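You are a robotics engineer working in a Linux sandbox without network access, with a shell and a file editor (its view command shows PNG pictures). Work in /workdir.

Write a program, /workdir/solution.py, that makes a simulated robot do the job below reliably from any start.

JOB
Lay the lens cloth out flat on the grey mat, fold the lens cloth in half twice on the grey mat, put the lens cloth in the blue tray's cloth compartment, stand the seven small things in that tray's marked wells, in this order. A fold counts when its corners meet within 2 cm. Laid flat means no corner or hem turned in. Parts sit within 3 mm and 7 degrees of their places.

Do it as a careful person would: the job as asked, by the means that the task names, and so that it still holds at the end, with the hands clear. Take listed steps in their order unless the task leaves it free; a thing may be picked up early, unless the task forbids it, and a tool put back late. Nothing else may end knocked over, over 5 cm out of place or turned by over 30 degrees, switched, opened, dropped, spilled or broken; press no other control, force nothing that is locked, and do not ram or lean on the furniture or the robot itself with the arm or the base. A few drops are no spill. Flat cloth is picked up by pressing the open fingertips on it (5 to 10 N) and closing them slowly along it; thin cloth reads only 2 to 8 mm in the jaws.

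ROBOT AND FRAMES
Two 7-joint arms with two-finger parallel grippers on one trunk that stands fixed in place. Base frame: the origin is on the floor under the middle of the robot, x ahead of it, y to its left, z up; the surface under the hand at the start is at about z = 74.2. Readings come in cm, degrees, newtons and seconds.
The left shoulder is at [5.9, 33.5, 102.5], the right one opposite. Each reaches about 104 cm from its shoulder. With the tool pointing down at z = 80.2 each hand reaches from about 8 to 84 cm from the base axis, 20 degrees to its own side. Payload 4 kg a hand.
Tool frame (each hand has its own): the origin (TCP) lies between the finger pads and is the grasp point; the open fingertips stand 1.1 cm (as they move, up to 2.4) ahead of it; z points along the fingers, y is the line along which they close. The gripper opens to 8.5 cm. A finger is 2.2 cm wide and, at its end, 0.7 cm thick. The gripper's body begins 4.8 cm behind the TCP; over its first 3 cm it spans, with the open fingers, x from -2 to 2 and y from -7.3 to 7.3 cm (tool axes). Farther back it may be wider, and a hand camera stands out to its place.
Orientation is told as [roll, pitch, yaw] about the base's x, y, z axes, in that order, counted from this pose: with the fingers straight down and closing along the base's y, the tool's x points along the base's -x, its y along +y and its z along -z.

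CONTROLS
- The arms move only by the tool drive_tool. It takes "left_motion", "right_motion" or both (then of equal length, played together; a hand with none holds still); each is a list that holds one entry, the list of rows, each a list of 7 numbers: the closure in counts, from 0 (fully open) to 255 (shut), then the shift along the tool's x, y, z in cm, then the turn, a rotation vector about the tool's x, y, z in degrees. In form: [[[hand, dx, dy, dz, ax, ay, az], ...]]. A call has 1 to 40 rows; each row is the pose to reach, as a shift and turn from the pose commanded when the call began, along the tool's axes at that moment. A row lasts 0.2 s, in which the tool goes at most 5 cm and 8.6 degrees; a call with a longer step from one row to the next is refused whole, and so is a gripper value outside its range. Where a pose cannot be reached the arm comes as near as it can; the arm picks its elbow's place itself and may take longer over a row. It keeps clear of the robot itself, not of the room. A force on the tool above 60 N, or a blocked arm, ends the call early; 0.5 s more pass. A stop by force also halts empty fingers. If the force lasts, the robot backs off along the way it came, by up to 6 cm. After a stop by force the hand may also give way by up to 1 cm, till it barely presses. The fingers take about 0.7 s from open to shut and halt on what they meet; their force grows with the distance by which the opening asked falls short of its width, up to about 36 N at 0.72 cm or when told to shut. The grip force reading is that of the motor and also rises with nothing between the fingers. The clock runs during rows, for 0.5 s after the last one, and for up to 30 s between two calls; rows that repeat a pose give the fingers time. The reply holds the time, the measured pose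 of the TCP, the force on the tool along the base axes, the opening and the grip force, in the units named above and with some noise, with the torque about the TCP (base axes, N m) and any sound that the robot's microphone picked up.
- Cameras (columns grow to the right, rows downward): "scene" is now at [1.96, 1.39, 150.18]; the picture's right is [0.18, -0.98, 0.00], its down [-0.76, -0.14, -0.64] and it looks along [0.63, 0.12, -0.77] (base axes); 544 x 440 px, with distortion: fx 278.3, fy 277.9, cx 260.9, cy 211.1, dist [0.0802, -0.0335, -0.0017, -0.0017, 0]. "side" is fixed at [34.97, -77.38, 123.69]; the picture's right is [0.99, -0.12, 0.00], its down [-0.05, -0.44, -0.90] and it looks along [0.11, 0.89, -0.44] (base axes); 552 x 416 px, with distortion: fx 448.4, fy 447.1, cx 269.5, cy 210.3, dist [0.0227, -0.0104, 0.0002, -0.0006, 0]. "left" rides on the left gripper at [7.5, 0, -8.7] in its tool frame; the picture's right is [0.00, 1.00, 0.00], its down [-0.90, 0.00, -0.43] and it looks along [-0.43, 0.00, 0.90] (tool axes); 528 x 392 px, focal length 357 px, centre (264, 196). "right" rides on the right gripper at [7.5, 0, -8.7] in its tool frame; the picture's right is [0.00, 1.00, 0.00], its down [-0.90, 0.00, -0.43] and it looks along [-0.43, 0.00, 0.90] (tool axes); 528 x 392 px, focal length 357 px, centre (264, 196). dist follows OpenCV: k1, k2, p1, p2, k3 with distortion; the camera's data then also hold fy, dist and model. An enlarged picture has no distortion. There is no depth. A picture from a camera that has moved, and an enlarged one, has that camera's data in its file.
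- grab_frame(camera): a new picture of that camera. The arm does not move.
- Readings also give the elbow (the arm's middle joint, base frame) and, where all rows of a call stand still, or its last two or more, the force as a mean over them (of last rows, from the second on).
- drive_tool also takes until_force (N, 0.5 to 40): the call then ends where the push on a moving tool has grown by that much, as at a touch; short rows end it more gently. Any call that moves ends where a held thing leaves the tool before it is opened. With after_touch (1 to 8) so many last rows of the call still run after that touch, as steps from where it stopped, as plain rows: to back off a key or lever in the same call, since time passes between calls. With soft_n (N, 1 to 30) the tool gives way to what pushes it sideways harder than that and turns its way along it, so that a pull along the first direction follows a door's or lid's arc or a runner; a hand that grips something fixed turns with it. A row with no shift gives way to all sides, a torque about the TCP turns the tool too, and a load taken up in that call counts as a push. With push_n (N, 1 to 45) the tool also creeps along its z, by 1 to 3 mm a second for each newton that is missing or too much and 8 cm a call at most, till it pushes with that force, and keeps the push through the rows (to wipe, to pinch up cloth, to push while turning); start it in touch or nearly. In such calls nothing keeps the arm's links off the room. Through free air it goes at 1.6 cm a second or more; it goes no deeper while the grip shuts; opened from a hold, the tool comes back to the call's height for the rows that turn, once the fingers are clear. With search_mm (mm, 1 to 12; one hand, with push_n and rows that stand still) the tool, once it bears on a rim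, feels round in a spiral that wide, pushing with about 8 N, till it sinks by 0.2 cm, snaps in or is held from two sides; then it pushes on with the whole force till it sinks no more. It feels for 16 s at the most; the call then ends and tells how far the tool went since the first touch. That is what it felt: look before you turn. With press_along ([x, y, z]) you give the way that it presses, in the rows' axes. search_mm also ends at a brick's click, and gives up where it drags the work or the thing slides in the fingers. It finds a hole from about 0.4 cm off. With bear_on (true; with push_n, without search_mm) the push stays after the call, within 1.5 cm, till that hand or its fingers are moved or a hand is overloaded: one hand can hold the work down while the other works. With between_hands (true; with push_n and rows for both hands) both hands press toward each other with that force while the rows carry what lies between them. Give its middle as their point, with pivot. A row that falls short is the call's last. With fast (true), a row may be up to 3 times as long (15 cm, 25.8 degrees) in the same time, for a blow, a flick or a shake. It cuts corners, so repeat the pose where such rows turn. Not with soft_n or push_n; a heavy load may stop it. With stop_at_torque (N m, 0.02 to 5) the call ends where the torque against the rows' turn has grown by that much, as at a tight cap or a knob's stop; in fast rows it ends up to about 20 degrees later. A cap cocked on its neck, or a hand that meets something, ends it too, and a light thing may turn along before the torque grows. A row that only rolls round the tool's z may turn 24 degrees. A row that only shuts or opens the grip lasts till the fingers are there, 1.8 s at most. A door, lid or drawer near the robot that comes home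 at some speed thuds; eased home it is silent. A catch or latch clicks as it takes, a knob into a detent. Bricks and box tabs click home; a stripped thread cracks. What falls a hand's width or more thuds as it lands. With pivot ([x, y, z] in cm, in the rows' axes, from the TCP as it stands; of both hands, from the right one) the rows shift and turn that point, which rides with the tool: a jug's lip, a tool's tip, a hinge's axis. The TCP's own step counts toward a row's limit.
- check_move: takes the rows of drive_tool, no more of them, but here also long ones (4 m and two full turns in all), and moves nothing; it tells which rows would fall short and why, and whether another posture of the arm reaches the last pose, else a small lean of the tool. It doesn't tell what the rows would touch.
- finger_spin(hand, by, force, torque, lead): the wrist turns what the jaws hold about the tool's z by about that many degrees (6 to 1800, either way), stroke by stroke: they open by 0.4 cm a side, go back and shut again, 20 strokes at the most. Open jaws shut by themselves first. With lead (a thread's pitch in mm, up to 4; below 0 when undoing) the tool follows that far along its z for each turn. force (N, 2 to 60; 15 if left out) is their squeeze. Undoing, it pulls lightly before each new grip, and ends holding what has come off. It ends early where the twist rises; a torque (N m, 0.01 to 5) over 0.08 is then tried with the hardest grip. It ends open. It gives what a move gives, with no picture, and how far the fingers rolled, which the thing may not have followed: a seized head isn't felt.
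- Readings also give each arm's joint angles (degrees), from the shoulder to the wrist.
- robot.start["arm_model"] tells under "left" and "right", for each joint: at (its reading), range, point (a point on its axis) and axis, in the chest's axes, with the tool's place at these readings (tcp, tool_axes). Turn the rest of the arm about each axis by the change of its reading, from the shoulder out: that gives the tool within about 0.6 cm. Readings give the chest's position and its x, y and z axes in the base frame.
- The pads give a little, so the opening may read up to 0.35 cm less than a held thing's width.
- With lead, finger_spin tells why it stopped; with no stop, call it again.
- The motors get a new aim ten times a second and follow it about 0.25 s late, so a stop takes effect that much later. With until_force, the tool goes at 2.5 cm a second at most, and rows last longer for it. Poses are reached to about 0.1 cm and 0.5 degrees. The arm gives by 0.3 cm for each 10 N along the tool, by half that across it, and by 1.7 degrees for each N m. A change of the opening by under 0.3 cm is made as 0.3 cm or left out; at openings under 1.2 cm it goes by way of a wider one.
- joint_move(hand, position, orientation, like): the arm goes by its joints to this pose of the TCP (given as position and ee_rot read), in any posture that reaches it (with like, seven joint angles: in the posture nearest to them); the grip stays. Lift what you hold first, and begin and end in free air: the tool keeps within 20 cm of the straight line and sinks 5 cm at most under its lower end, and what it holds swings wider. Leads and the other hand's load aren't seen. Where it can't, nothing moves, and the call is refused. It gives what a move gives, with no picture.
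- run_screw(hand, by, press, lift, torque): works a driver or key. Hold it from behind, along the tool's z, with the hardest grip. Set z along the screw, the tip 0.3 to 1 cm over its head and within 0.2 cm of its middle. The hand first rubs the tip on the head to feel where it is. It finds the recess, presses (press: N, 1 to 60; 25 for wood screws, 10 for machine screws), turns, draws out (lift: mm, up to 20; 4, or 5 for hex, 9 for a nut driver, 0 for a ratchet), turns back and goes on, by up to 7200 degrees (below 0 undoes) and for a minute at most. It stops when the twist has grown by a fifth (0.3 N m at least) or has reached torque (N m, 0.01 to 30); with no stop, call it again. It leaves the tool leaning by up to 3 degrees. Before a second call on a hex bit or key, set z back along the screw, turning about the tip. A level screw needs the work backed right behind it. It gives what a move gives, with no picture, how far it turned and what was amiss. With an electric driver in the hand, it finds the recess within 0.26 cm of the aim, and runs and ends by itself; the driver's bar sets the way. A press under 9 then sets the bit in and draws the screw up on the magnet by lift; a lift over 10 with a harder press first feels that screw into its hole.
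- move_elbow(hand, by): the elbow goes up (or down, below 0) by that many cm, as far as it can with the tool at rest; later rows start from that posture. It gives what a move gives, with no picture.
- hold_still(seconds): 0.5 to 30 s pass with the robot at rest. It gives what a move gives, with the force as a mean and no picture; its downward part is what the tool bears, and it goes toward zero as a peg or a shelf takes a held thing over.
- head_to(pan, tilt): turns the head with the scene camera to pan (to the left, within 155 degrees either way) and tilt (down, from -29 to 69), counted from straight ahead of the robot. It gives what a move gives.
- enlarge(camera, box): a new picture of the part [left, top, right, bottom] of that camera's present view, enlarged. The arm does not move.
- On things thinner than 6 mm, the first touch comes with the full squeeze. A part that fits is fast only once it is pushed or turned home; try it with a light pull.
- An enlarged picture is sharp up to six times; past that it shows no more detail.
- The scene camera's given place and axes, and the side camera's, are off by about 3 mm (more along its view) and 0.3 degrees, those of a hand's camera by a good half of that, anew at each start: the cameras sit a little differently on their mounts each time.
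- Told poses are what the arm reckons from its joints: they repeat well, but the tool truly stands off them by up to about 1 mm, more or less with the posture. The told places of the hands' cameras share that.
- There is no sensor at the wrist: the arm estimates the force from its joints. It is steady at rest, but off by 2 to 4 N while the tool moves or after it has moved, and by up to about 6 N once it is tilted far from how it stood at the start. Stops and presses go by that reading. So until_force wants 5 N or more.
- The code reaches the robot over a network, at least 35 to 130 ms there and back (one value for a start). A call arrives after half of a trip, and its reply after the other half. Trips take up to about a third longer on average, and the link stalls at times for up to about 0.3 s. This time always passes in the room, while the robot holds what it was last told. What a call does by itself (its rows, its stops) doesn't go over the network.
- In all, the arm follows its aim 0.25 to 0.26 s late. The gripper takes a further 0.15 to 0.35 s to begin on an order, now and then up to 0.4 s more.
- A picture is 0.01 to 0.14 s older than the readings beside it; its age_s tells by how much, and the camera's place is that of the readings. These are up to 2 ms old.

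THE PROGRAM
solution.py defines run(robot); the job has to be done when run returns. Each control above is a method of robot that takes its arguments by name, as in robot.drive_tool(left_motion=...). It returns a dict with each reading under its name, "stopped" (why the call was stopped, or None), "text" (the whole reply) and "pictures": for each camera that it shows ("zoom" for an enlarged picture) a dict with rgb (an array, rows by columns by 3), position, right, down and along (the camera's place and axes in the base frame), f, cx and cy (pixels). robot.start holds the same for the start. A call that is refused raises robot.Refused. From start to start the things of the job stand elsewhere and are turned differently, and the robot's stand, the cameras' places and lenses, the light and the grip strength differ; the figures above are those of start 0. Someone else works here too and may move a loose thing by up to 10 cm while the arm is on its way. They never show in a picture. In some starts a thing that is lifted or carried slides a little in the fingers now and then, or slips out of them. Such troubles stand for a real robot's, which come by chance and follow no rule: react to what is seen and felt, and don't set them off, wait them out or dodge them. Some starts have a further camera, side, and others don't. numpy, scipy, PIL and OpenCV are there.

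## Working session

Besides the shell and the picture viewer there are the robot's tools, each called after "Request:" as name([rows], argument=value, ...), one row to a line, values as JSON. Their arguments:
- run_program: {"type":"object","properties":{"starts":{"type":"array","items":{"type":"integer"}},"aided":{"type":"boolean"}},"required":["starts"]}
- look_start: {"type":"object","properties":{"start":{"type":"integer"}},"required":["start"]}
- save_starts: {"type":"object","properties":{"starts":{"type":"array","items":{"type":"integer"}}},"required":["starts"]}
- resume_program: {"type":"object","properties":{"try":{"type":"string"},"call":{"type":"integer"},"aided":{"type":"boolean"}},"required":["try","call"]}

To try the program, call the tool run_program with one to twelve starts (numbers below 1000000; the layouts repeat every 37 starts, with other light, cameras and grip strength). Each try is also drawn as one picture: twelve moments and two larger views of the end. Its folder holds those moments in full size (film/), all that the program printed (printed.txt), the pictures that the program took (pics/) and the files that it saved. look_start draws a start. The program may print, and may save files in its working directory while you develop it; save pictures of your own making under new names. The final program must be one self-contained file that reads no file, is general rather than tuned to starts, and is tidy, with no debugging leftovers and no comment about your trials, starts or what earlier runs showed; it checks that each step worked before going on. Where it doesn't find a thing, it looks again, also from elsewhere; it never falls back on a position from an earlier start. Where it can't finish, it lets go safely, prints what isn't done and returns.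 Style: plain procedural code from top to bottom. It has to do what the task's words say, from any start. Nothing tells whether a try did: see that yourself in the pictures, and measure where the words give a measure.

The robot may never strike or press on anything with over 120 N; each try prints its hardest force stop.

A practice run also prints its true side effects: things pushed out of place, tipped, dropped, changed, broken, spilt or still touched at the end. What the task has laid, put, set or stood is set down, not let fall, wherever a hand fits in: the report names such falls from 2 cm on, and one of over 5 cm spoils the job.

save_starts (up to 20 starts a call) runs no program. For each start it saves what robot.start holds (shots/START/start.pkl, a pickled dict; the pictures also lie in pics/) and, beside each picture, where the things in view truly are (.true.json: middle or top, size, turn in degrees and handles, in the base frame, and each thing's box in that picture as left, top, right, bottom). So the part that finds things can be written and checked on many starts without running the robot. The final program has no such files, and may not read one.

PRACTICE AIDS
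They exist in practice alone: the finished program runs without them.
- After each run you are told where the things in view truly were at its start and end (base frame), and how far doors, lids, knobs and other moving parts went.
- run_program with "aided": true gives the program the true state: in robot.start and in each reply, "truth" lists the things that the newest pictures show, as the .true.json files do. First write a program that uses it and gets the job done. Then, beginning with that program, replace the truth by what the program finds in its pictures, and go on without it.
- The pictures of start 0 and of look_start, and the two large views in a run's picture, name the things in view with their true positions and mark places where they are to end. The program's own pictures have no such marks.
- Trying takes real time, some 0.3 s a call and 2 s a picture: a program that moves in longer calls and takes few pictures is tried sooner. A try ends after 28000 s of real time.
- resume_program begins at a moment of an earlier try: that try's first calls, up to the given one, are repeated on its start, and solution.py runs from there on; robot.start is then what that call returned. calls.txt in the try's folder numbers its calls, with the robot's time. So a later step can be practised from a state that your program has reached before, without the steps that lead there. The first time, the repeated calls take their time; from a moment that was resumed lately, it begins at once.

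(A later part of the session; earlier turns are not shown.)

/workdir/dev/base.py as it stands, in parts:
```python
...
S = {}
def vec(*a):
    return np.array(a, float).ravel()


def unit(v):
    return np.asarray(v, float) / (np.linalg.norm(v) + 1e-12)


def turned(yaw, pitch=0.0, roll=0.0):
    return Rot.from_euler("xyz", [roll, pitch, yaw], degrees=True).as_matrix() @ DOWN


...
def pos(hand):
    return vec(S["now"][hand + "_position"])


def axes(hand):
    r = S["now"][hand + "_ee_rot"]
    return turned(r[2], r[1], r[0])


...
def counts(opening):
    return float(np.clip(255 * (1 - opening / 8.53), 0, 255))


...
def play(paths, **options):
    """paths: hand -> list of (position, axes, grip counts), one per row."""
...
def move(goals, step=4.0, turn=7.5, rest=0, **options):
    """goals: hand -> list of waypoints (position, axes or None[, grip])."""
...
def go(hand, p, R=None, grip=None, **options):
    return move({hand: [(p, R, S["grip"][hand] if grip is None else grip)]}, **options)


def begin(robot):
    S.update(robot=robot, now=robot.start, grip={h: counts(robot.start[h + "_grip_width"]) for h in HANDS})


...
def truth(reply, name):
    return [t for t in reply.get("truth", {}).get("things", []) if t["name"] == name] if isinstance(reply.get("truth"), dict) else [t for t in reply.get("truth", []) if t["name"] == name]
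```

View /tmp/a.png

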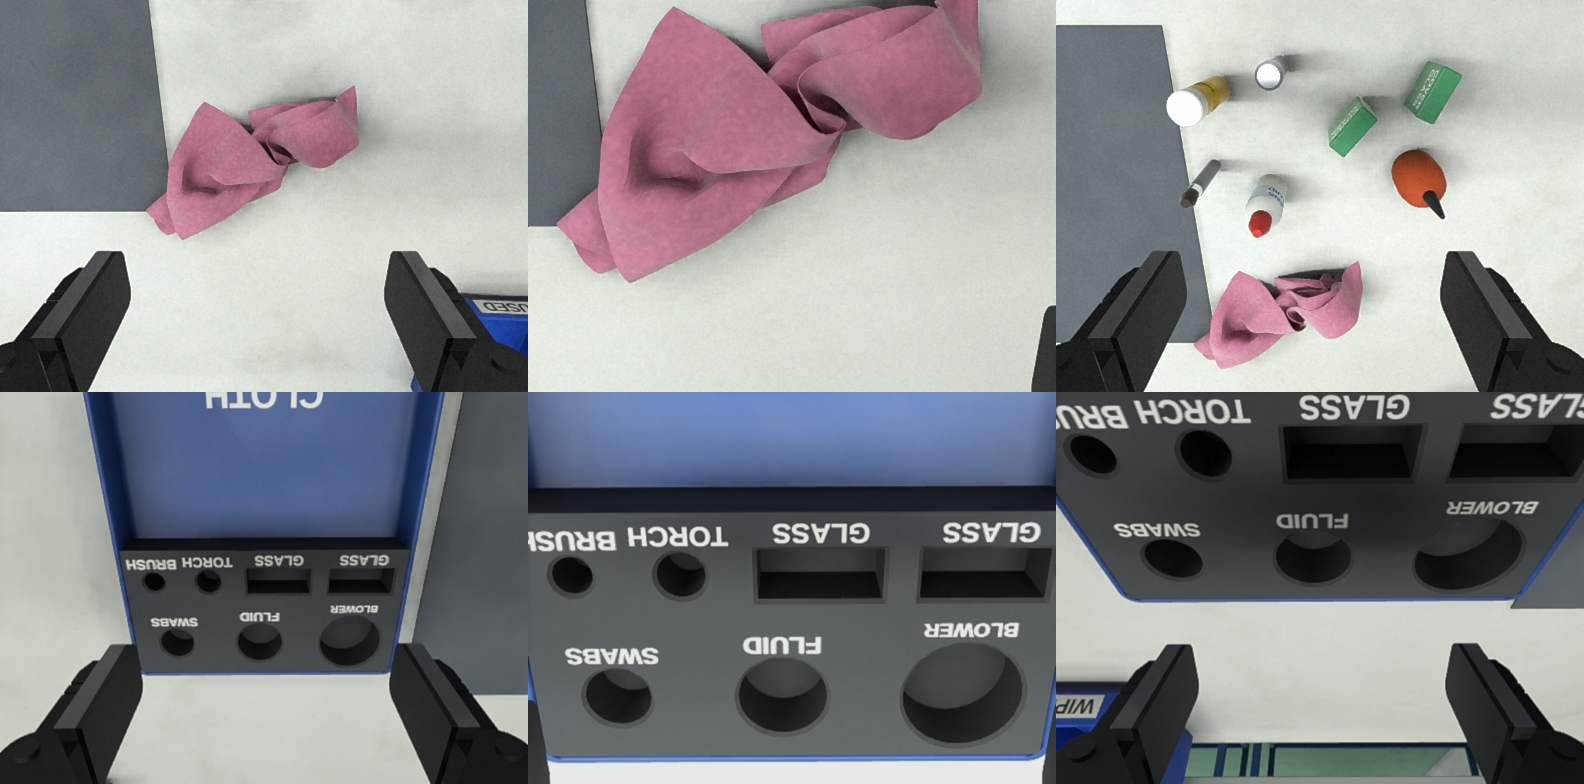

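```bash
cd /workdir && cat > dev/e2.py <<'E'

def st(tag, h="left"):
    n=S["now"]; print(tag, n["t"], n[h+"_position"], n[h+"_ee_rot"], "F", n[h+"_ft_force"], "w", n[h+"_grip_width"], n[h+"_grasp_force"], n["stopped"], round(time.time()-S.setdefault("t0",time.time()),1))
def snap(cam, box=None):
    r = S["robot"].enlarge(camera=cam, box=box) if box else S["robot"].grab_frame(camera=cam)
    for t in truth(r,"lens cloth"): print("   cloth", t["own_corners"], t["lies_open"])
    return r

def run(robot):
    begin(robot)
    cl = truth(robot.start, "lens cloth")[0]
    c = vec(cl["own_corners"][3]); d = unit(vec(0.98,0.1,0))
    p = c + 1.5*d
    yaw = 90+math.degrees(math.atan2(d[1],d[0]))-180
    print(yaw)
    move({"left": [(vec(p[0],p[1],92), turned(0), counts(4))], "right": [(vec(45,-30,105), turned(0))]}); st("above")
    go("left", vec(p[0],p[1],79), turned(0)); st("low")
    snap("left")
    go("left", vec(p[0],p[1],75), None, step=0.5, until_force=6); st("touch")
    snap("left")
    P,R=pos("left"),axes("left")
    play({"left":[(P,R,g) for g in np.linspace(counts(4),255,12)]+[(P,R,255)]*3}, push_n=7); st("pinch")
    snap("left")
    go("left", pos("left")+vec(0,0,5), None, step=1); st("up")
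    snap("left"); snap("side",[200,80,420,246])
    go("left", vec(p[0],p[1],120), None, step=3); st("up")
    go("left", vec(55,9,120), None, step=3, rest=5); st("mid")
    snap("left"); snap("side"); snap("scene")
E
cat dev/base.py dev/e2.py > solution.py
cat > dev/sheet.py <<'E'
import sys,glob,os,numpy as np,cv2
from PIL import Image
def sheet(files,out,cols=3,w=528):
    h=int(w*392/528); ims=[]
    for f in files:
        im=np.array(Image.open(f).convert('RGB')); s=min(w/im.shape[1],h/im.shape[0])
        im=cv2.resize(im,None,fx=s,fy=s,interpolation=cv2.INTER_AREA); o=np.zeros((h,w,3),np.uint8); o[:im.shape[0],:im.shape[1]]=im[:h,:w]
        cv2.putText(o,os.path.basename(f)[:-4],(5,16),0,0.5,(255,255,0),1); ims.append(o)
    while len(ims)%cols: ims.append(np.zeros((h,w,3),np.uint8))
    Image.fromarray(np.vstack([np.hstack(ims[i:i+cols]) for i in range(0,len(ims),cols)])).save(out)
if __name__=='__main__':
    run=sys.argv[1]
    if run=='last': run=sorted(glob.glob('/workdir/runs/*'))[-1]
    elif not os.path.isdir(run): run=sorted(glob.glob(f'/workdir/runs/{run}*'))[-1]
    pat=sys.argv[2] if len(sys.argv)>2 else 'pics/*.png'
    fs=sorted(sum([glob.glob(run+'/'+p) for p in pat.split(',')],[]),key=os.path.basename)
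    fs=[f for f in fs if not os.path.basename(f).startswith('000_')]
    cols=int(sys.argv[3]) if len(sys.argv)>3 else 3; w=int(sys.argv[4]) if len(sys.argv)>4 else 440
    if len(sys.argv)>5: fs=eval('fs['+sys.argv[5]+']')
    print(run,len(fs)); sheet(fs,'/tmp/a.png',cols,w)
E
```

```text
(no output)
```

Request:
run_program(starts=[0], aided=true)

```text
start 0: the program ran to its end; ended at 23 s after 15 calls; force stops 0; side effects: lens cloth is still touched; picture: runs/004_start0/film.png
truly, at the start (base frame, cm): lens cloth middle [63.8, 38.0, 76.0], its own corners [[57.3, 46.6, 74.1], [63.3, 41.2, 74.1], [70.9, 26.2, 74.2], [58.8, 32.6, 74.1]], 21% lying open; grey mat top [51.5, 9.5, 74.2], turned -90.0 degrees; blue tray's cloth compartment top [44.8, -22.5, 74.4], turned -90.0 degrees; air blower middle [45.8, 51.6, 79.2], turned 19.0 degrees; lens fluid bottle middle [48.0, 37.0, 78.6], turned 124.0 degrees; swab tube middle [37.9, 32.6, 78.5], turned -2.0 degrees; pen torch middle [35.8, 38.6, 78.1], turned -118.0 degrees; lens brush middle [45.4, 31.4, 78.4], turned -97.0 degrees; cover glass box middle [40.7, 44.9, 76.5], turned 140.0 degrees; cover glass box middle [37.7, 51.7, 76.5], turned 155.0 degrees; lens care tray middle [50.0, -22.5, 75.7], turned -90.0 degrees
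truly, at the end (base frame, cm): lens cloth middle [60.5, 25.7, 98.6], its own corners [[59.2, 25.7, 90.6], [65.6, 25.4, 80.5], [57.1, 31.1, 93.1], [56.5, 24.8, 116.2]], 16% lying open; grey mat top [51.5, 9.5, 74.2], turned -90.0 degrees; blue tray's cloth compartment top [44.8, -22.5, 74.4], turned -90.0 degrees; air blower middle [45.8, 51.6, 79.2], turned 19.0 degrees; lens fluid bottle middle [48.0, 37.0, 78.6], turned 124.0 degrees; swab tube middle [37.9, 32.6, 78.5], turned -2.0 degrees; pen torch middle [35.8, 38.6, 78.1], turned -118.0 degrees; lens brush middle [45.4, 31.4, 78.4], turned -97.0 degrees; cover glass box middle [40.7, 44.9, 76.5], turned 140.0 degrees; cover glass box middle [37.7, 51.7, 76.5], turned 155.0 degrees; lens care tray middle [50.0, -22.5, 75.7], turned -90.0 degrees
-84.17365797044422
above 3.3 [60.29, 32.76, 92.0] [0.2, 0.0, 0.0] F [-1.3, 1.3, -1.8] w 4.05 0.1 None -0.0
low 4.7 [60.31, 32.75, 79.01] [-0.3, 0.2, 0.0] F [-1.2, 0.6, 0.1] w 4.05 0.1 None 1.3
   cloth [[57.3, 46.6, 74.1], [63.3, 41.2, 74.1], [70.9, 26.2, 74.2], [58.8, 32.6, 74.1]] 0.21
touch 7.0 [60.38, 32.72, 76.41] [-0.2, 0.1, 0.0] F [-0.8, 0.4, 1.3] w 4.05 0.9 stopped in row 8 (left hand): the force on the tool changed by as much as was asked; the commanded pose now lies on the row's line, as far along as the tool got 7.1
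   cloth [[57.3, 46.6, 74.1], [63.3, 41.2, 74.1], [70.9, 26.2, 74.2], [58.8, 32.5, 74.1]] 0.21
pinch 15.9 [60.45, 32.65, 76.54] [-0.3, -0.2, -0.2] F [0.3, 1.1, 7.1] w 0.19 12.7 None 35.5
   cloth [[57.3, 46.7, 74.1], [63.3, 41.2, 74.1], [71.0, 26.2, 74.2], [58.3, 32.5, 74.0]] 0.2
up 17.6 [60.31, 32.74, 81.06] [-0.3, 0.1, -0.1] F [-0.9, 0.6, -1.4] w 0.19 11.9 None 43.0
   cloth [[57.3, 46.7, 74.1], [63.3, 41.2, 74.1], [71.0, 26.2, 74.2], [58.4, 32.8, 78.2]] 0.2
   cloth [[57.3, 46.7, 74.1], [63.3, 41.2, 74.1], [71.0, 26.2, 74.2], [58.4, 32.8, 78.2]] 0.2
up 21.2 [60.13, 32.68, 118.99] [-0.2, 0.0, -0.1] F [-0.9, -0.5, 0.3] w 0.19 12.6 None 57.9
mid 22.6 [58.31, 24.72, 119.09] [-0.2, -0.5, -0.2] F [0.6, 1.5, -0.4] w 0.19 12.9 None 63.2
   cloth [[58.6, 25.9, 90.6], [65.6, 21.4, 80.5], [57.1, 31.4, 93.1], [56.5, 24.8, 116.2]] 0.16
   cloth [[58.8, 26.6, 90.6], [65.9, 23.6, 80.4], [57.2, 32.0, 93.4], [56.5, 24.8, 116.2]] 0.16
   cloth [[59.1, 26.3, 90.6], [65.9, 25.0, 80.5], [57.1, 31.6, 93.2], [56.5, 24.8, 116.2]] 0.16
```

```bash
cd /workdir; python3 dev/sheet.py last
```

```text
/workdir/runs/004_start0 8
```

View /tmp/a.png

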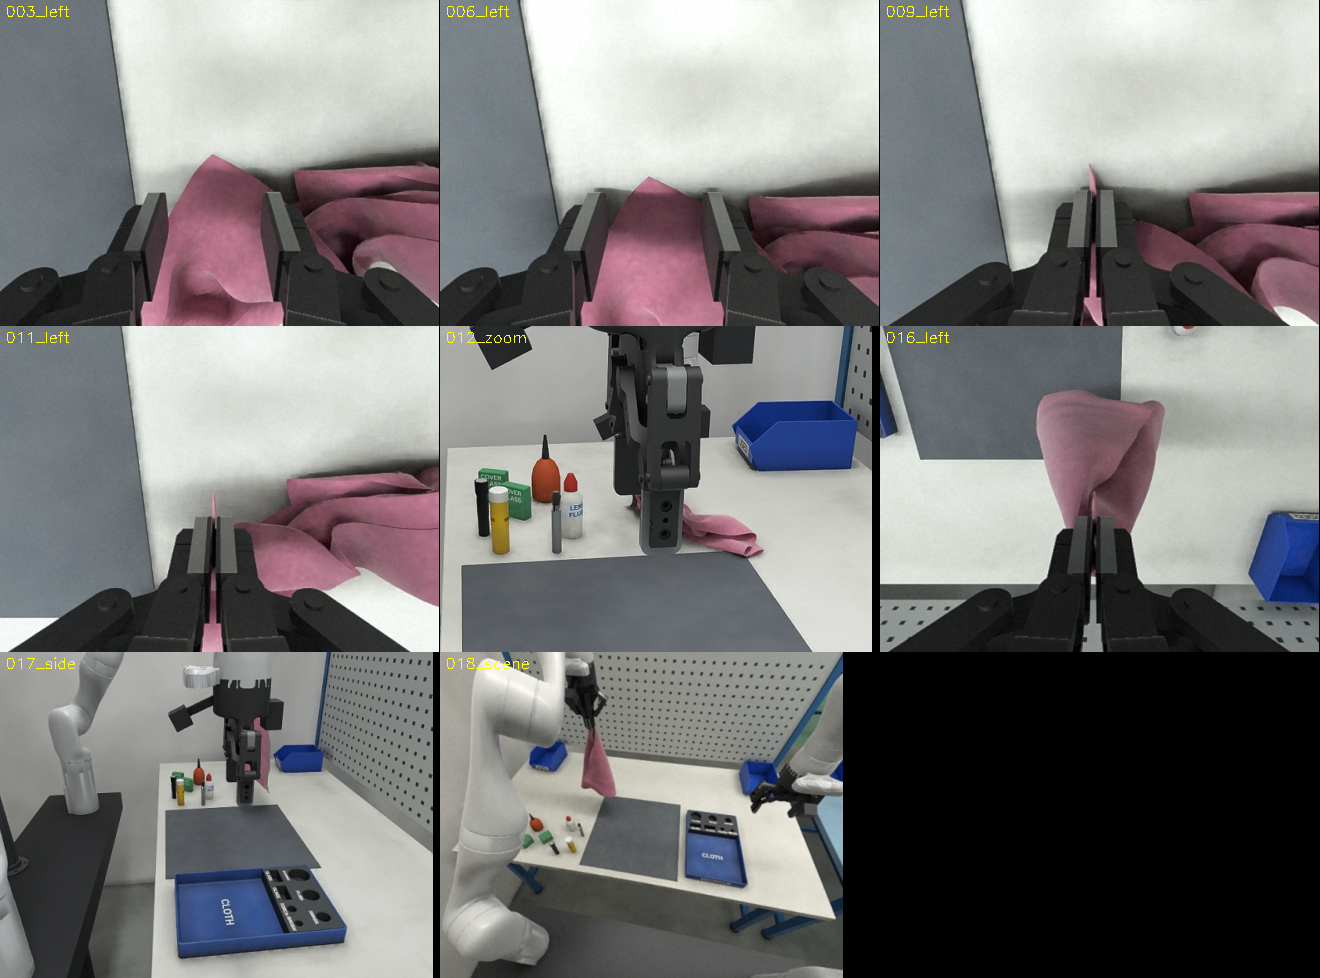

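```bash
cd /workdir; which gcc cc g++ clang; pip list 2>/dev/null | head -30; python3 -c "
import pickle,numpy as np
for s in range(37):
    d=pickle.load(open(f'shots/{s}/start.pkl','rb'))
    print(s,[int(x) for x in d['left_joint angles']],[int(x) for x in d['left_elbow']],[round(x) for x in d['left_ee_rot']],'|',[int(x) for x in d['right_joint angles']],[round(x) for x in d['right_ee_rot']], 'side' in d['pictures'])
"; grep -a -i "short\|could not\|fell" runs/004_start0/printed.txt runs/004_start0/calls.txt
```

```text
0 [-9, 27, 35, 76, -15, 81, -135] [25, 37, 139] [0, 0, 0] | [48, 25, 0, 81, 0, 72, 131] [0, 0, 0] True
1 [10, 23, 45, 78, -16, 84, -145] [23, 30, 140] [0, 0, 0] | [19, 27, -22, 80, 10, 74, 136] [0, 0, 0] True
2 [9, 20, 33, 78, -11, 84, -155] [20, 31, 141] [0, 0, 0] | [45, 17, 0, 76, 0, 85, 135] [0, 0, 0] True
3 [-40, 34, -75, 80, 33, 89, 148] [23, 48, 137] [0, 0, 0] | [18, 21, -20, 72, 7, 87, 142] [0, 0, 0] True
4 [-48, 39, -96, 86, 39, 97, 135] [22, 53, 135] [0, 0, 0] | [6, 34, -33, 72, 19, 78, 140] [0, 0, 0] True
5 [23, 11, 46, 108, -9, 63, -154] [14, 30, 143] [0, 0, 0] | [26, 13, 62, 91, -11, 82, -143] [0, 0, 0] True
6 [-20, 28, -46, 77, 20, 82, 155] [24, 40, 139] [0, 0, 0] | [-24, 31, -58, 89, 27, 74, 142] [0, 0, 0] True
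7 [-26, 42, -67, 81, 38, 81, 138] [30, 46, 134] [0, 0, 0] | [5, 33, -32, 73, 17, 78, 142] [0, 0, 0] True
8 [-8, 25, 38, 71, -15, 88, -136] [24, 36, 140] [0, 0, 0] | [46, 22, 0, 79, 0, 78, 132] [0, 0, 0] True
9 [-10, 23, -32, 90, 13, 70, 155] [22, 36, 141] [0, 0, 0] | [2, 17, -32, 80, 9, 85, 145] [0, 0, 0] True
10 [-18, 12, -27, 86, 5, 83, 171] [14, 36, 143] [0, 0, 0] | [8, 22, -31, 82, 11, 78, 140] [0, 0, 0] True
11 [28, 27, 46, 84, -20, 77, -160] [23, 24, 139] [0, 0, 0] | [-13, 31, -51, 80, 24, 79, 141] [0, 0, 0] True
12 [23, 34, 56, 80, -28, 80, -147] [28, 24, 136] [0, 0, 0] | [8, 35, -32, 70, 18, 79, 140] [0, 0, 0] True
13 [-4, 31, -41, 78, 20, 77, 143] [27, 35, 138] [0, 0, 0] | [-45, 31, -83, 85, 31, 90, 144] [0, 0, 0] True
14 [-18, 26, -48, 83, 19, 79, 149] [22, 39, 140] [0, 0, 0] | [2, 21, -36, 83, 12, 79, 140] [0, 0, 0] True
15 [6, 13, 35, 84, -7, 84, -151] [16, 32, 143] [0, 0, 0] | [45, 21, -1, 84, 0, 74, 133] [0, 0, 0] True
16 [-1, 32, 42, 78, -21, 77, -135] [28, 34, 137] [0, 0, 0] | [41, 18, -3, 83, 1, 77, 134] [0, 0, 0] True
17 [3, 34, 52, 73, -26, 84, -134] [29, 32, 136] [0, 0, 0] | [50, 22, 3, 76, -1, 81, 133] [0, 0, 0] True
18 [14, 30, 33, 79, -17, 74, -159] [27, 28, 138] [0, 0, 0] | [6, 33, -31, 73, 16, 78, 143] [0, 0, 0] True
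19 [-11, 10, 26, 105, -5, 65, -139] [13, 35, 143] [0, 0, 0] | [50, 28, -1, 79, 0, 71, 128] [0, 0, 0] True
20 [131, -44, 75, 88, 44, 100, 129] [26, 54, 132] [0, 0, 0] | [4, 34, -35, 73, 19, 78, 140] [0, 0, 0] True
21 [-4, 20, 33, 77, -10, 85, -142] [20, 34, 141] [0, 0, 0] | [46, 23, 0, 86, 0, 69, 132] [0, 0, 0] True
22 [-37, 33, -69, 84, 31, 83, 147] [23, 47, 137] [0, 0, 0] | [-2, 18, -40, 81, 12, 84, 142] [0, 0, 0] True
23 [-2, 31, 41, 76, -20, 80, -137] [28, 34, 138] [0, 0, 0] | [44, 21, -1, 88, 0, 69, 134] [0, 0, 0] True
24 [-49, 30, -80, 92, 29, 83, 146] [18, 49, 139] [0, 0, 0] | [25, 23, -11, 78, 4, 77, 142] [0, 0, 0] True
25 [-7, 23, -31, 84, 12, 75, 155] [22, 35, 141] [0, 0, 0] | [19, 22, -19, 75, 7, 83, 141] [0, 0, 0] True
26 [16, 35, 56, 80, -29, 79, -139] [29, 26, 136] [0, 0, 0] | [42, 19, -2, 86, 1, 74, 134] [0, 0, 0] True
27 [26, 20, 51, 81, -16, 85, -155] [20, 26, 141] [0, 0, 0] | [22, 24, -16, 79, 7, 76, 140] [0, 0, 0] True
28 [-7, 28, 39, 71, -17, 85, -135] [26, 36, 139] [0, 0, 0] | [50, 24, 1, 71, 0, 84, 130] [0, 0, 0] True
29 [28, 23, 52, 83, -18, 82, -155] [21, 25, 141] [0, 0, 0] | [35, 16, -8, 86, 2, 76, 135] [0, 0, 0] True
30 [35, 23, 78, 85, -22, 89, -138] [20, 23, 141] [0, 0, 0] | [44, 20, -1, 82, 0, 77, 134] [0, 0, 0] True
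31 [32, 29, 60, 92, -26, 74, -148] [24, 22, 139] [0, 0, 0] | [21, 22, -17, 74, 6, 83, 141] [0, 0, 0] True
32 [-55, 31, -87, 93, 31, 85, 145] [17, 51, 138] [0, 0, 0] | [25, 26, -15, 79, 7, 74, 138] [0, 0, 0] True
33 [-43, 29, -73, 92, 28, 79, 146] [19, 47, 139] [0, 0, 0] | [17, 22, -21, 73, 8, 86, 141] [0, 0, 0] True
34 [19, 21, 55, 80, -17, 87, -145] [20, 28, 141] [0, 0, 0] | [9, 35, -29, 72, 17, 76, 141] [0, 0, 0] True
35 [13, 23, 32, 80, -12, 79, -160] [22, 29, 140] [0, 0, 0] | [7, 34, -33, 70, 18, 80, 140] [0, 0, 0] True
36 [-46, 30, -80, 86, 29, 88, 145] [19, 48, 139] [0, 0, 0] | [-11, 17, -47, 85, 13, 82, 143] [0, 0, 0] Truewhich: no gcc in (/usr/local/sbin:/usr/local/bin:/usr/sbin:/usr/bin:/sbin:/bin)
which: no cc in (/usr/local/sbin:/usr/local/bin:/usr/sbin:/usr/bin:/sbin:/bin)
which: no g++ in (/usr/local/sbin:/usr/local/bin:/usr/sbin:/usr/bin:/sbin:/bin)
which: no clang in (/usr/local/sbin:/usr/local/bin:/usr/sbin:/usr/bin:/sbin:/bin)
```

```bash
cd /workdir && cat > dev/base.py <<'E'
import math

import cv2
import numpy as np
from scipy import ndimage, optimize
from scipy.spatial.transform import Rotation as Rot

HANDS = ("left", "right")
OTHER = {"left": "right", "right": "left"}
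SHOULDER = {"left": np.array([6.0, 33.0, 102.5]), "right": np.array([6.0, -33.0, 102.5])}
WRIST_TO_TCP = 30.95
ARM_SPAN = 71.0
FULL_OPENING = 8.53
UP = np.array([0.0, 0.0, 1.0])
S = {}


# ---------------------------------------------------------------- geometry

def vec(*parts):
    return np.concatenate([np.ravel(p) for p in parts]).astype(float)


def norm(v):
    return float(np.linalg.norm(v))


def unit(v):
    return np.asarray(v, float) / (norm(v) + 1e-12)


def heading(v):
    return math.degrees(math.atan2(v[1], v[0]))


def toward(degrees):
    return vec(math.cos(math.radians(degrees)), math.sin(math.radians(degrees)))


def left_of(v):
    return vec(-v[1], v[0])


def wrap(degrees, period=360.0):
    return (degrees + period / 2) % period - period / 2


def tool_axes(yaw, lean=(0.0, 0.0)):
    """Tool axes for a yaw and a lean (a level vector in degrees: where the fingers point)."""
    tilt = Rot.from_rotvec([lean[1], -lean[0], 0.0], degrees=True)
    return (tilt * Rot.from_euler("z", yaw, degrees=True)).as_matrix() @ np.diag([-1.0, 1.0, -1.0])


def angle_between(a, b):
    return math.degrees(math.acos(np.clip((np.trace(a.T @ b) - 1) / 2, -1, 1)))


# ---------------------------------------------------------------- arms

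def note(reply):
    S["now"] = reply
    return reply


def pos(hand):
    return vec(S["now"][hand + "_position"])


def axes(hand):
    return Rot.from_euler("xyz", S["now"][hand + "_ee_rot"], degrees=True).as_matrix() @ tool_axes(0)


def width(hand):
    return S["now"][hand + "_grip_width"]


def bearing(hand, p):
    return heading(p[:2] - SHOULDER[hand][:2])


def attitude(hand):
    """Present yaw (unwound as the wrist joint stands) and lean."""
    R = axes(hand)
    lean = unit(R[:2, 2]) * math.degrees(math.acos(np.clip(-R[2, 2], -1, 1)))
    yaw = heading(-(tool_axes(0) @ tool_axes(0, lean).T @ R)[:, 0])
    wrist = S["now"][hand + "_joint angles"][6]
    expected = bearing(hand, pos(hand)) - 180 + (wrist if hand == "right" else -wrist)
    return expected + wrap(yaw - expected), lean


def wrist_yaw(hand, p, yaw):
    """The same yaw, unwound into the wrist's range at p."""
    middle = bearing(hand, p) - 180
    return middle + wrap(yaw - middle)


def lean_to_reach(hand, p, lean=(0.0, 0.0)):
    """The lean, with as much more of it away from the shoulder as the arm needs to get to p."""
    out = toward(bearing(hand, p))

    def excess(more):
        total = vec(lean) + more * out
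        a = math.radians(norm(total))
        return norm(p - WRIST_TO_TCP * vec(math.sin(a) * unit(total), -math.cos(a)) - SHOULDER[hand]) - ARM_SPAN

    if excess(0) <= 0:
        return vec(lean)
    most = max(80 - norm(lean), 1.0)
    return vec(lean) + out * (most if excess(most) > 0 else optimize.brentq(excess, 0, most, xtol=0.01))


def counts(opening):
    return float(np.clip(255 * (1 - opening / FULL_OPENING), 0, 255))


def play(paths, **options):
    """Plays rows given per hand as (position, axes, opening) in the base frame."""
    for first in range(0, len(next(iter(paths.values()))), 40):
        motions = {}
        for hand, path in paths.items():
            p0, R0 = pos(hand), axes(hand)
            motions[hand + "_motion"] = [[
                [counts(g), *vec(R0.T @ (p - p0), Rot.from_matrix(R0.T @ R).as_rotvec(degrees=True)).tolist()]
                for p, R, g in path[first:first + 40]]]
            S["opening"][hand] = path[first:first + 40][-1][2]
        reply = note(S["robot"].drive_tool(**motions, **options))
        if reply["stopped"]:
            break
    return reply


def move(routes, step=4.5, turn=7.8, rest=0, **options):
    """Moves hands together through waypoints: dicts with any of p, yaw, lean, opening, step."""
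    at = {h: dict(zip(("yaw", "lean"), attitude(h)), p=pos(h), opening=S["opening"][h]) for h in routes}
    paths = {h: [] for h in routes}

    def between(h, a, b, t):
        p = a["p"] + t * (b["p"] - a["p"])
        lean = lean_to_reach(h, p, a["lean"] + t * (b["lean"] - a["lean"]))
        return p, tool_axes(a["yaw"] + t * (b["yaw"] - a["yaw"]), lean), b["opening"]

    for ways in zip(*routes.values()):
        to = {h: {**at[h], "step": step, **way} for h, way in zip(routes, ways)}
        ts = np.linspace(0, 1, 41)
        effort = np.zeros(40)
        for h in routes:
            to[h]["p"], to[h]["lean"] = vec(to[h]["p"]), vec(to[h]["lean"])
            poses = [between(h, at[h], to[h], t) for t in ts]
            effort = np.maximum(effort, [max(norm(b[0] - a[0]) / to[h]["step"], angle_between(a[1], b[1]) / turn, 1e-6)
                                         for a, b in zip(poses, poses[1:])])
        done = vec(0, np.cumsum(effort))
        for t in np.interp(np.linspace(0, done[-1], math.ceil(done[-1]) + 1)[1:], done, ts):
            for h in routes:
                paths[h].append(between(h, at[h], to[h], t))
        at = to
    return play({h: path + [path[-1]] * rest for h, path in paths.items()}, **options)


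def go(hand, *ways, **options):
    return move({hand: ways}, **options)


def begin(robot):
    S.update(robot=robot, now=robot.start, opening={h: FULL_OPENING for h in HANDS})


def settle_posture(hand, p, yaw):
    """Goes by the joints to an upright, elbow-up posture."""
    side = 1 if hand == "right" else -1
    b = bearing(hand, p)
    like = [side * b, 20, 0, 85, 0, 75, side * wrap(yaw - b + 180)]
    note(S["robot"].joint_move(hand=hand, position=p.tolist(), orientation=[0, 0, wrap(yaw)], like=like))
E
cat > dev/dbg.py <<'E'

import pickle, time
def dump(name, obj):
    pickle.dump(obj, open(name + ".pkl", "wb"))
def truth(reply, name):
    return [t for t in reply.get("truth", []) if t["name"] == name]
def st(tag, h="left"):
    n=S["now"]; y,l=attitude(h)
    extra=[x for x in n["text"].split("\n") if not x.startswith(("t:","left","right","chest","head"))]
    print(tag, h, n["t"], n[h+"_position"], round(y), l.round(), "j",[round(x) for x in n[h+"_joint angles"]], "F", n[h+"_ft_force"], "w", n[h+"_grip_width"], n[h+"_grasp_force"], (n["stopped"] or "")[:70], extra, round(time.time()-S.setdefault("t0",time.time())))
def snap(cam, box=None):
    r = S["robot"].enlarge(camera=cam, box=box) if box else S["robot"].grab_frame(camera=cam)
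    for t in truth(r,"lens cloth"): print("   cloth", t["own_corners"], t["lies_open"]); S["cl"]=t
    return r
E
cat > dev/e3.py <<'E'

def pinch(h, xy, closing, opening=4.0, rows=3):
    p=vec(xy,0)
    pref = bearing(h,p) + (-100 if h=="left" else -260)
    yaw = pref + wrap(heading(closing)-90-pref,180)
    go(h, dict(p=vec(xy,max(pos(h)[2],88) if norm(pos(h)[:2]-xy)<5 else 90), yaw=yaw, lean=(0,0), opening=opening), dict(p=vec(xy,77.3)))
    go(h, dict(p=vec(xy,75)), step=0.5, until_force=6); st("touch",h)
    P,R=pos(h),axes(h)
    play({h:[(P,R,g) for g in np.linspace(opening,0,rows+1)[1:]]}, push_n=7); st("pinch",h)

def hang_lay(h, start, end, spin=0):
    p=pos(h); y,_=attitude(h)
    c=vec(S["cl"]["centre"])[:2]
    go(h, dict(p=p+3*UP, step=1.5), dict(p=vec(c,100),step=3), dict(p=vec(start,117), yaw=y+spin, step=3), rest=4); st("hang",h)
    snap("side")
    d=unit(end-start); L=norm(end-start)
    go(h, dict(p=vec(start+0.15*L*d,111)), dict(p=vec(start+0.5*L*d,95)), dict(p=vec(end,78.5)), step=2.5); st("laid",h)
    go(h, dict(opening=5), dict(p=vec(end+3*d,90)))

def look(c):
    move({"left":[dict(p=vec(35,45,105),lean=(0,0))],"right":[dict(p=vec(35,-45,105),lean=(0,0))]})
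    pic=robot_start["pictures"]["scene"]; q=vec(c,74)-pic["position"]
    u=pic["cx"]+pic["f"]*q@pic["right"]/(q@pic["along"]); v=pic["cy"]+pic["f"]*q@pic["down"]/(q@pic["along"])
    snap("scene",[u-85,v-65,u+85,v+65])

def run(robot):
    global robot_start
    robot_start=robot.start
    begin(robot)
    S["cl"]=cl = truth(robot.start, "lens cloth")[0]
    m=vec(truth(robot.start,"grey mat")[0]["top"])[:2]
    st("0"); settle_posture("left", vec(45,40,102), -90); st("1")
    settle_posture("right", vec(40,-40,102), -270); st("2","right")
    c=vec(cl["own_corners"][2])[:2]; d=unit(vec(cl["centre"])[:2]-c)
    pinch("left", c+2.5*d, left_of(d))
    NR, FL = m+vec(-13,-13), m+vec(12,12)
    hang_lay("left", NR, FL); look(m)
    for k,(h,a,b) in enumerate([("right",m+vec(-13,13),m+vec(12,-12)),("left",NR,FL),("right",m+vec(-13,13),m+vec(12,-12))]):
        cs=np.array(S["cl"]["own_corners"])[:,:2]
        last = FL if h=="right" else m+vec(12,-12)
        c=cs[np.argmax(np.linalg.norm(cs-last,axis=1))]; d=unit(last-c)
        pinch(h, c+(2.0 if k!=1 else 1.5)*d, d if k!=1 else left_of(d))
        spin = wrap(heading(a-b)-heading(d))
        y,_=attitude(h); 
        if k==2: spin=wrap(spin+180)
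        psi=y+spin-bearing(h,vec(b,0))
        if not -340<psi<-20: spin=wrist_yaw(h,vec(b,0),y+spin)-y
        print("spin",spin)
        hang_lay(h,a,b,spin); look(m)
E
cat dev/base.py dev/dbg.py dev/e3.py > solution.py
```

```text
(no output)
```

Request:
run_program(starts=[1,3], aided=true)

```text
start 1: the program ran to its end; ended at 116 s after 38 calls; force stops 0; side effects: none; picture: runs/005_start1/film.png
truly, at the start (base frame, cm): lens cloth middle [61.7, 30.7, 75.9], its own corners [[56.8, 39.4, 74.1], [63.6, 32.3, 74.1], [69.9, 18.5, 74.1], [58.0, 32.7, 77.2]], 22% lying open; grey mat top [51.5, -0.5, 74.2], turned -90.0 degrees; blue tray's cloth compartment top [44.8, -32.5, 74.4], turned -90.0 degrees; air blower middle [44.8, 44.6, 79.2], turned 153.0 degrees; lens fluid bottle middle [55.9, 47.2, 78.6], turned -7.0 degrees; swab tube middle [37.8, 26.2, 78.5], turned 90.0 degrees; pen torch middle [33.8, 24.5, 78.1], turned -73.0 degrees; lens brush middle [44.9, 22.9, 78.4], turned -77.0 degrees; cover glass box middle [34.0, 55.2, 76.5], turned -167.0 degrees; cover glass box middle [47.7, 28.1, 76.5], turned 91.0 degrees; lens care tray middle [50.0, -32.5, 75.7], turned -90.0 degrees
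truly, at the end (base frame, cm): lens cloth middle [55.8, -1.9, 75.5], its own corners [[67.3, -11.8, 77.6], [59.6, -1.7, 76.1], [47.8, 11.7, 75.2], [49.2, 9.1, 75.1]], 32% lying open; grey mat top [51.5, -0.5, 74.2], turned -90.0 degrees; blue tray's cloth compartment top [44.8, -32.5, 74.4], turned -90.0 degrees; air blower middle [44.8, 44.6, 79.2], turned 153.0 degrees; lens fluid bottle middle [55.9, 47.2, 78.6], turned -7.0 degrees; swab tube middle [37.8, 26.2, 78.5], turned 90.0 degrees; pen torch middle [33.8, 24.5, 78.1], turned -73.0 degrees; lens brush middle [44.9, 22.9, 78.4], turned -77.0 degrees; cover glass box middle [34.0, 55.2, 76.5], turned -167.0 degrees; cover glass box middle [47.7, 28.1, 76.5], turned 91.0 degrees; lens care tray middle [50.0, -32.5, 75.7], turned -90.0 degrees
e tool got"] 118
pinch right 47.1 [39.78, -2.66, 76.74] -239 [0. 0.] j [28, 44, -21, 104, 26, 36, -123] F [1.3, -0.6, 6.6] w 0.2 27.1  [] 130
spin 104.03624346792651
hang right 53.3 [38.66, 12.43, 116.68] -135 [1. 2.] j [43, 42, -45, 29, 32, 113, -20] F [-0.3, -1.3, -0.1] w 0.2 26.7  [] 161
   cloth [[41.5, 13.8, 117.0], [42.6, 6.6, 99.1], [36.9, 21.5, 84.0], [39.6, 18.5, 90.0]] 0.12
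laid right 58.5 [63.56, -12.27, 78.41] -135 [1. 2.] j [0, 62, -42, 69, 41, 62, 0] F [-0.5, -0.4, 1.7] w 0.2 26.8  [] 188
   cloth [[69.3, -12.3, 76.2], [53.3, -6.0, 74.2], [46.0, 14.2, 75.2], [56.7, 3.6, 74.6]] 0.44
touch left 68.1 [46.8, 13.01, 76.46] -56 [-0.  0.] j [30, 42, 6, 105, -8, 34, -142] F [-1.3, 1.4, -0.5] w 4.04 0.1 stopped in row 4 (left hand): the force on the tool changed by as much ["stopped in row 4 (left hand): the force on the tool changed by as much as was asked; the commanded pose now lies on the row's line, as far along as the tool got"] 208
pinch left 70.4 [46.79, 12.88, 76.6] -57 [-0. -0.] j [30, 42, 6, 105, -8, 34, -142] F [-3.3, 0.3, 6.3] w 0.2 26.8  [] 216
spin -78.24206447941583
hang left 76.2 [38.34, -13.57, 116.52] -135 [ 2. -3.] j [54, 37, -3, 31, 2, 108, -101] F [0.0, -0.2, -1.7] w 0.2 26.3  [] 236
   cloth [[40.4, -20.9, 78.9], [36.6, -11.5, 92.8], [39.3, -12.7, 115.1], [35.9, -13.0, 90.9]] 0.11
laid left 81.4 [63.56, 11.2, 78.27] -135 [ 2. -3.] j [17, 54, -5, 71, 2, 52, -66] F [-1.4, 1.1, -0.7] w 0.2 27.2  [] 256
   cloth [[44.5, -16.6, 74.3], [45.5, -3.8, 75.3], [64.8, 12.1, 74.9], [43.6, -5.0, 74.3]] 0.35
touch right 91.2 [45.78, -14.94, 76.71] -214 [0. 0.] j [18, 41, -9, 108, 11, 32, -69] F [-0.9, -1.5, 3.1] w 3.96 0.1 stopped in row 3 (right hand): the force on the tool changed by as muc ["stopped in row 3 (right hand): the force on the tool changed by as much as was asked; the commanded pose now lies on the row's line, as far along as the tool got"] 271
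pinch right 98.0 [45.75, -14.88, 76.82] -214 [ 1. -0.] j [19, 41, -9, 108, 11, 31, -69] F [-0.9, -1.5, 6.8] w 0.2 11.1  [] 295
spin -100.93514940069946
hang right 104.5 [38.75, 12.43, 116.69] -315 [1. 2.] j [69, 41, 56, 32, -38, 114, -175] F [-0.7, -0.4, 0.8] w 0.2 10.1  [] 317
   cloth [[38.1, 16.3, 116.2], [38.9, 17.5, 103.2], [41.8, 17.1, 82.6], [40.1, 18.7, 88.1]] 0.1
laid right 109.8 [63.39, -12.5, 78.53] -315 [1. 2.] j [40, 60, 45, 72, -45, 64, -126] F [-0.7, -0.2, 0.9] w 0.2 10.4  [] 335
   cloth [[67.3, -11.8, 77.6], [59.6, -1.7, 76.1], [47.8, 11.7, 75.2], [49.2, 9.1, 75.1]] 0.32

start 3: the program ran to its end; ended at 144 s after 38 calls; force stops 0; side effects: none; picture: runs/005_start3/film.png
truly, at the start (base frame, cm): lens cloth middle [67.0, 28.2, 75.9], its own corners [[61.4, 36.9, 74.1], [68.5, 30.5, 74.1], [72.9, 15.4, 74.1], [63.7, 25.0, 76.2]], 20% lying open; grey mat top [51.5, -5.5, 74.2], turned -90.0 degrees; blue tray's cloth compartment top [44.8, -37.5, 74.4], turned -90.0 degrees; air blower middle [49.9, 32.1, 79.2], turned -85.0 degrees; lens fluid bottle middle [42.6, 27.9, 78.6], turned -23.0 degrees; swab tube middle [37.2, 18.6, 78.5], turned -102.0 degrees; pen torch middle [35.2, 23.0, 78.1], turned -118.0 degrees; lens brush middle [44.2, 23.0, 78.4], turned -74.0 degrees; cover glass box middle [48.1, 17.1, 76.5], turned -14.0 degrees; cover glass box middle [37.0, 38.6, 76.5], turned 97.0 degrees
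truly, at the end (base frame, cm): lens cloth middle [54.5, -10.2, 75.3], its own corners [[60.5, -15.2, 74.9], [47.8, -5.4, 75.8], [47.8, 5.1, 74.3], [49.8, -11.9, 74.3]], 35% lying open; grey mat top [51.5, -5.5, 74.2], turned -90.0 degrees; blue tray's cloth compartment top [44.8, -37.5, 74.4], turned -90.0 degrees; air blower middle [49.9, 32.1, 79.2], turned -85.0 degrees; lens fluid bottle middle [42.6, 27.9, 78.6], turned -23.0 degrees; swab tube middle [37.2, 18.6, 78.5], turned -102.0 degrees; pen torch middle [35.2, 23.0, 78.1], turned -118.0 degrees; lens brush middle [44.2, 23.0, 78.4], turned -74.0 degrees; cover glass box middle [48.1, 17.1, 76.5], turned -14.0 degrees; cover glass box middle [37.0, 38.6, 76.5], turned 97.0 degrees; lens care tray middle [50.0, -37.5, 75.7], turned -90.0 degrees
the tool got"] 167
pinch right 68.1 [45.54, -12.74, 76.75] -223 [ 0. -0.] j [13, 43, -21, 106, 25, 35, -93] F [-1.9, -0.8, 6.6] w 0.4 3.4  [] 200
spin 88.13388035667703
hang right 74.2 [38.76, 7.39, 116.71] -135 [-0. -0.] j [36, 37, -45, 40, 27, 111, -19] F [-1.0, -0.1, -1.1] w 0.2 22.2  [] 228
   cloth [[38.7, 7.2, 114.0], [28.5, 8.5, 93.4], [40.8, 9.8, 78.4], [45.5, 5.6, 91.5]] 0.11
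laid right 79.4 [63.49, -17.33, 78.36] -135 [-0. -0.] j [-3, 60, -39, 70, 39, 62, 5] F [-1.7, -0.6, 1.1] w 0.2 21.6  [] 246
   cloth [[65.5, -18.3, 74.3], [46.1, -10.3, 74.3], [42.6, 4.1, 74.9], [55.2, 0.7, 74.2]] 0.35
touch left 92.3 [43.67, 3.0, 76.7] -226 [ 0. -0.] j [20, 48, -29, 99, 33, 42, -20] F [-1.0, 0.6, 1.4] w 4.0 0.7 stopped in row 4 (left hand): the force on the tool changed by as much ["stopped in row 4 (left hand): the force on the tool changed by as much as was asked; the commanded pose now lies on the row's line, as far along as the tool got"] 267
pinch left 99.7 [43.85, 2.99, 76.87] -226 [ 0. -0.] j [20, 48, -29, 98, 33, 42, -20] F [0.2, 1.5, 8.1] w 0.44 4.8  [] 292
spin -89.05639012943027
hang left 105.5 [38.44, -18.44, 116.66] -315 [ 6. -9.] j [46, 42, -47, 31, 35, 103, 66] F [0.0, 0.8, -0.9] w 0.24 22.1  [] 312
   cloth [[33.4, -18.0, 85.4], [38.4, -22.0, 87.1], [43.6, -16.6, 109.2], [41.1, -19.2, 100.9]] 0.12
laid left 110.8 [63.49, 6.37, 78.56] -315 [ 6. -9.] j [0, 62, -46, 73, 43, 52, 86] F [-0.3, -1.0, -0.5] w 0.24 21.6  [] 333
   cloth [[39.9, -10.3, 74.3], [46.7, -14.0, 74.3], [65.1, 0.8, 75.0], [56.4, -4.5, 74.3]] 0.31
touch right 122.9 [41.64, -8.98, 76.64] -235 [-0.  0.] j [33, 40, -1, 110, 0, 30, -88] F [-1.4, 1.2, 1.4] w 4.05 0.1 stopped in row 4 (right hand): the force on the tool changed by as muc ["stopped in row 4 (right hand): the force on the tool changed by as much as was asked; the commanded pose now lies on the row's line, as far along as the tool got"] 352
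pinch right 126.5 [41.55, -9.01, 76.78] -234 [0. 0.] j [33, 40, 0, 110, 0, 30, -88] F [-2.7, -0.2, 6.7] w 0.2 21.3  [] 371
spin -80.44571032759825
hang right 132.6 [38.61, 7.39, 116.72] -315 [-0.  0.] j [65, 32, 36, 43, -20, 108, -175] F [1.5, -1.5, -0.4] w 0.15 21.9  [] 403
   cloth [[35.2, 8.7, 112.4], [38.5, 7.6, 94.8], [42.5, 7.9, 81.6], [33.1, 0.7, 96.3]] 0.1
laid right 137.9 [63.59, -17.48, 78.64] -315 [0. 0.] j [29, 56, 29, 72, -28, 59, -131] F [-2.7, 0.1, 1.3] w 0.15 21.6  [] 429
   cloth [[60.5, -15.2, 74.9], [47.8, -5.4, 75.8], [47.8, 5.1, 74.3], [49.8, -11.9, 74.3]] 0.35
```

```bash
cd /workdir; ls runs; python3 dev/sheet.py 005 'pics/*.png' 4 400; cp /tmp/a.png /tmp/b.png;  python3 dev/sheet.py 006 'pics/*.png' 4 400
```

```text
003_start0
004_start0
005_start1
005_start3
/workdir/runs/005_start3 8Traceback (most recent call last):
  File "/workdir/dev/sheet.py", line 14, in <module>
    elif not os.path.isdir(run): run=sorted(glob.glob(f'/workdir/runs/{run}*'))[-1]
                                     ~~~~~~~~~~~~~~~~~~~~~~~~~~~~~~~~~~~~~~~~~~^^^^
IndexError: list index out of range
```

```bash
cd /workdir; python3 dev/sheet.py 005_start1 'pics/*.png' 8 270; cp /tmp/a.png /tmp/b.png;  python3 -c "
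import sys,glob; sys.path.insert(0,'dev'); from sheet import sheet
f=lambda r:[x for x in sorted(glob.glob(r+'/pics/*.png')) if '000_' not in x]
sheet(f('runs/005_start1')+f('runs/005_start3'),'/tmp/a.png',4,400)"; head -12 runs/005_start1/printed.txt | cut -c1-200; cat runs/005_start1/calls.txt | head -12
```

```text
/workdir/runs/005_start1 8
0 left 0.0 [49.62, 47.66, 106.79] 0 [0. 0.] j [10, 24, 45, 78, -17, 85, -146] F [0.0, 0.0, 0.0] w 8.52 0.1  [] 0
1 left 4.0 [45.04, 39.98, 102.01] -90 [-0. -0.] j [-17, 14, -8, 95, 2, 71, -82] F [-0.3, 2.4, 0.0] w 8.52 0.0  [] 4
2 right 15.6 [40.01, -39.96, 102.03] -270 [0. 0.] j [-23, 8, -12, 104, 2, 69, -80] F [1.2, 0.7, 1.0] w 8.52 0.1  [] 16
touch left 19.7 [68.47, 20.65, 76.46] -56 [0. 0.] j [10, 60, -2, 60, 2, 60, -136] F [-1.8, 1.0, 0.4] w 3.96 0.0 stopped in row 4 (left hand): the force on the tool changed by as much ["stopped in row 
pinch left 22.4 [68.66, 20.54, 76.56] -56 [0. 0.] j [11, 60, -1, 60, 2, 60, -136] F [-0.9, -0.1, 7.7] w 0.8 22.5  [] 36
hang left 29.3 [38.53, -13.51, 116.55] -56 [ 2. -3.] j [59, 37, 14, 32, -9, 108, -175] F [-1.2, 0.8, -1.5] w 0.8 21.8  [] 71
   cloth [[33.2, -9.3, 77.7], [43.8, -14.6, 89.9], [40.5, -15.5, 117.0], [44.6, -19.3, 90.3]] 0.12
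laid left 34.5 [63.46, 11.42, 78.26] -56 [ 2. -3.] j [25, 54, 12, 72, -15, 52, -134] F [-1.7, 1.1, 0.1] w 0.8 21.5  [] 95
   cloth [[38.0, -3.8, 75.0], [51.3, -3.1, 74.3], [67.8, 13.5, 74.9], [50.7, -6.7, 75.0]] 0.41
touch right 44.2 [39.6, -2.82, 76.68] -239 [-0. -0.] j [27, 44, -22, 104, 26, 37, -124] F [0.7, -1.3, 2.5] w 4.0 0.1 stopped in row 3 (right hand): the force on the tool changed by as muc ["stopped in
pinch right 47.1 [39.78, -2.66, 76.74] -239 [0. 0.] j [28, 44, -21, 104, 26, 36, -123] F [1.3, -0.6, 6.6] w 0.2 27.1  [] 130
spin 104.03624346792651
1 4.0 s joint_move
2 15.6 s joint_move
3 18.4 s drive_tool
4 19.7 s drive_tool
5 22.4 s drive_tool
6 29.3 s drive_tool
7 29.4 s grab_frame
8 34.5 s drive_tool
9 36.5 s drive_tool
10 39.4 s drive_tool
11 39.5 s enlarge
12 43.0 s drive_tool
```

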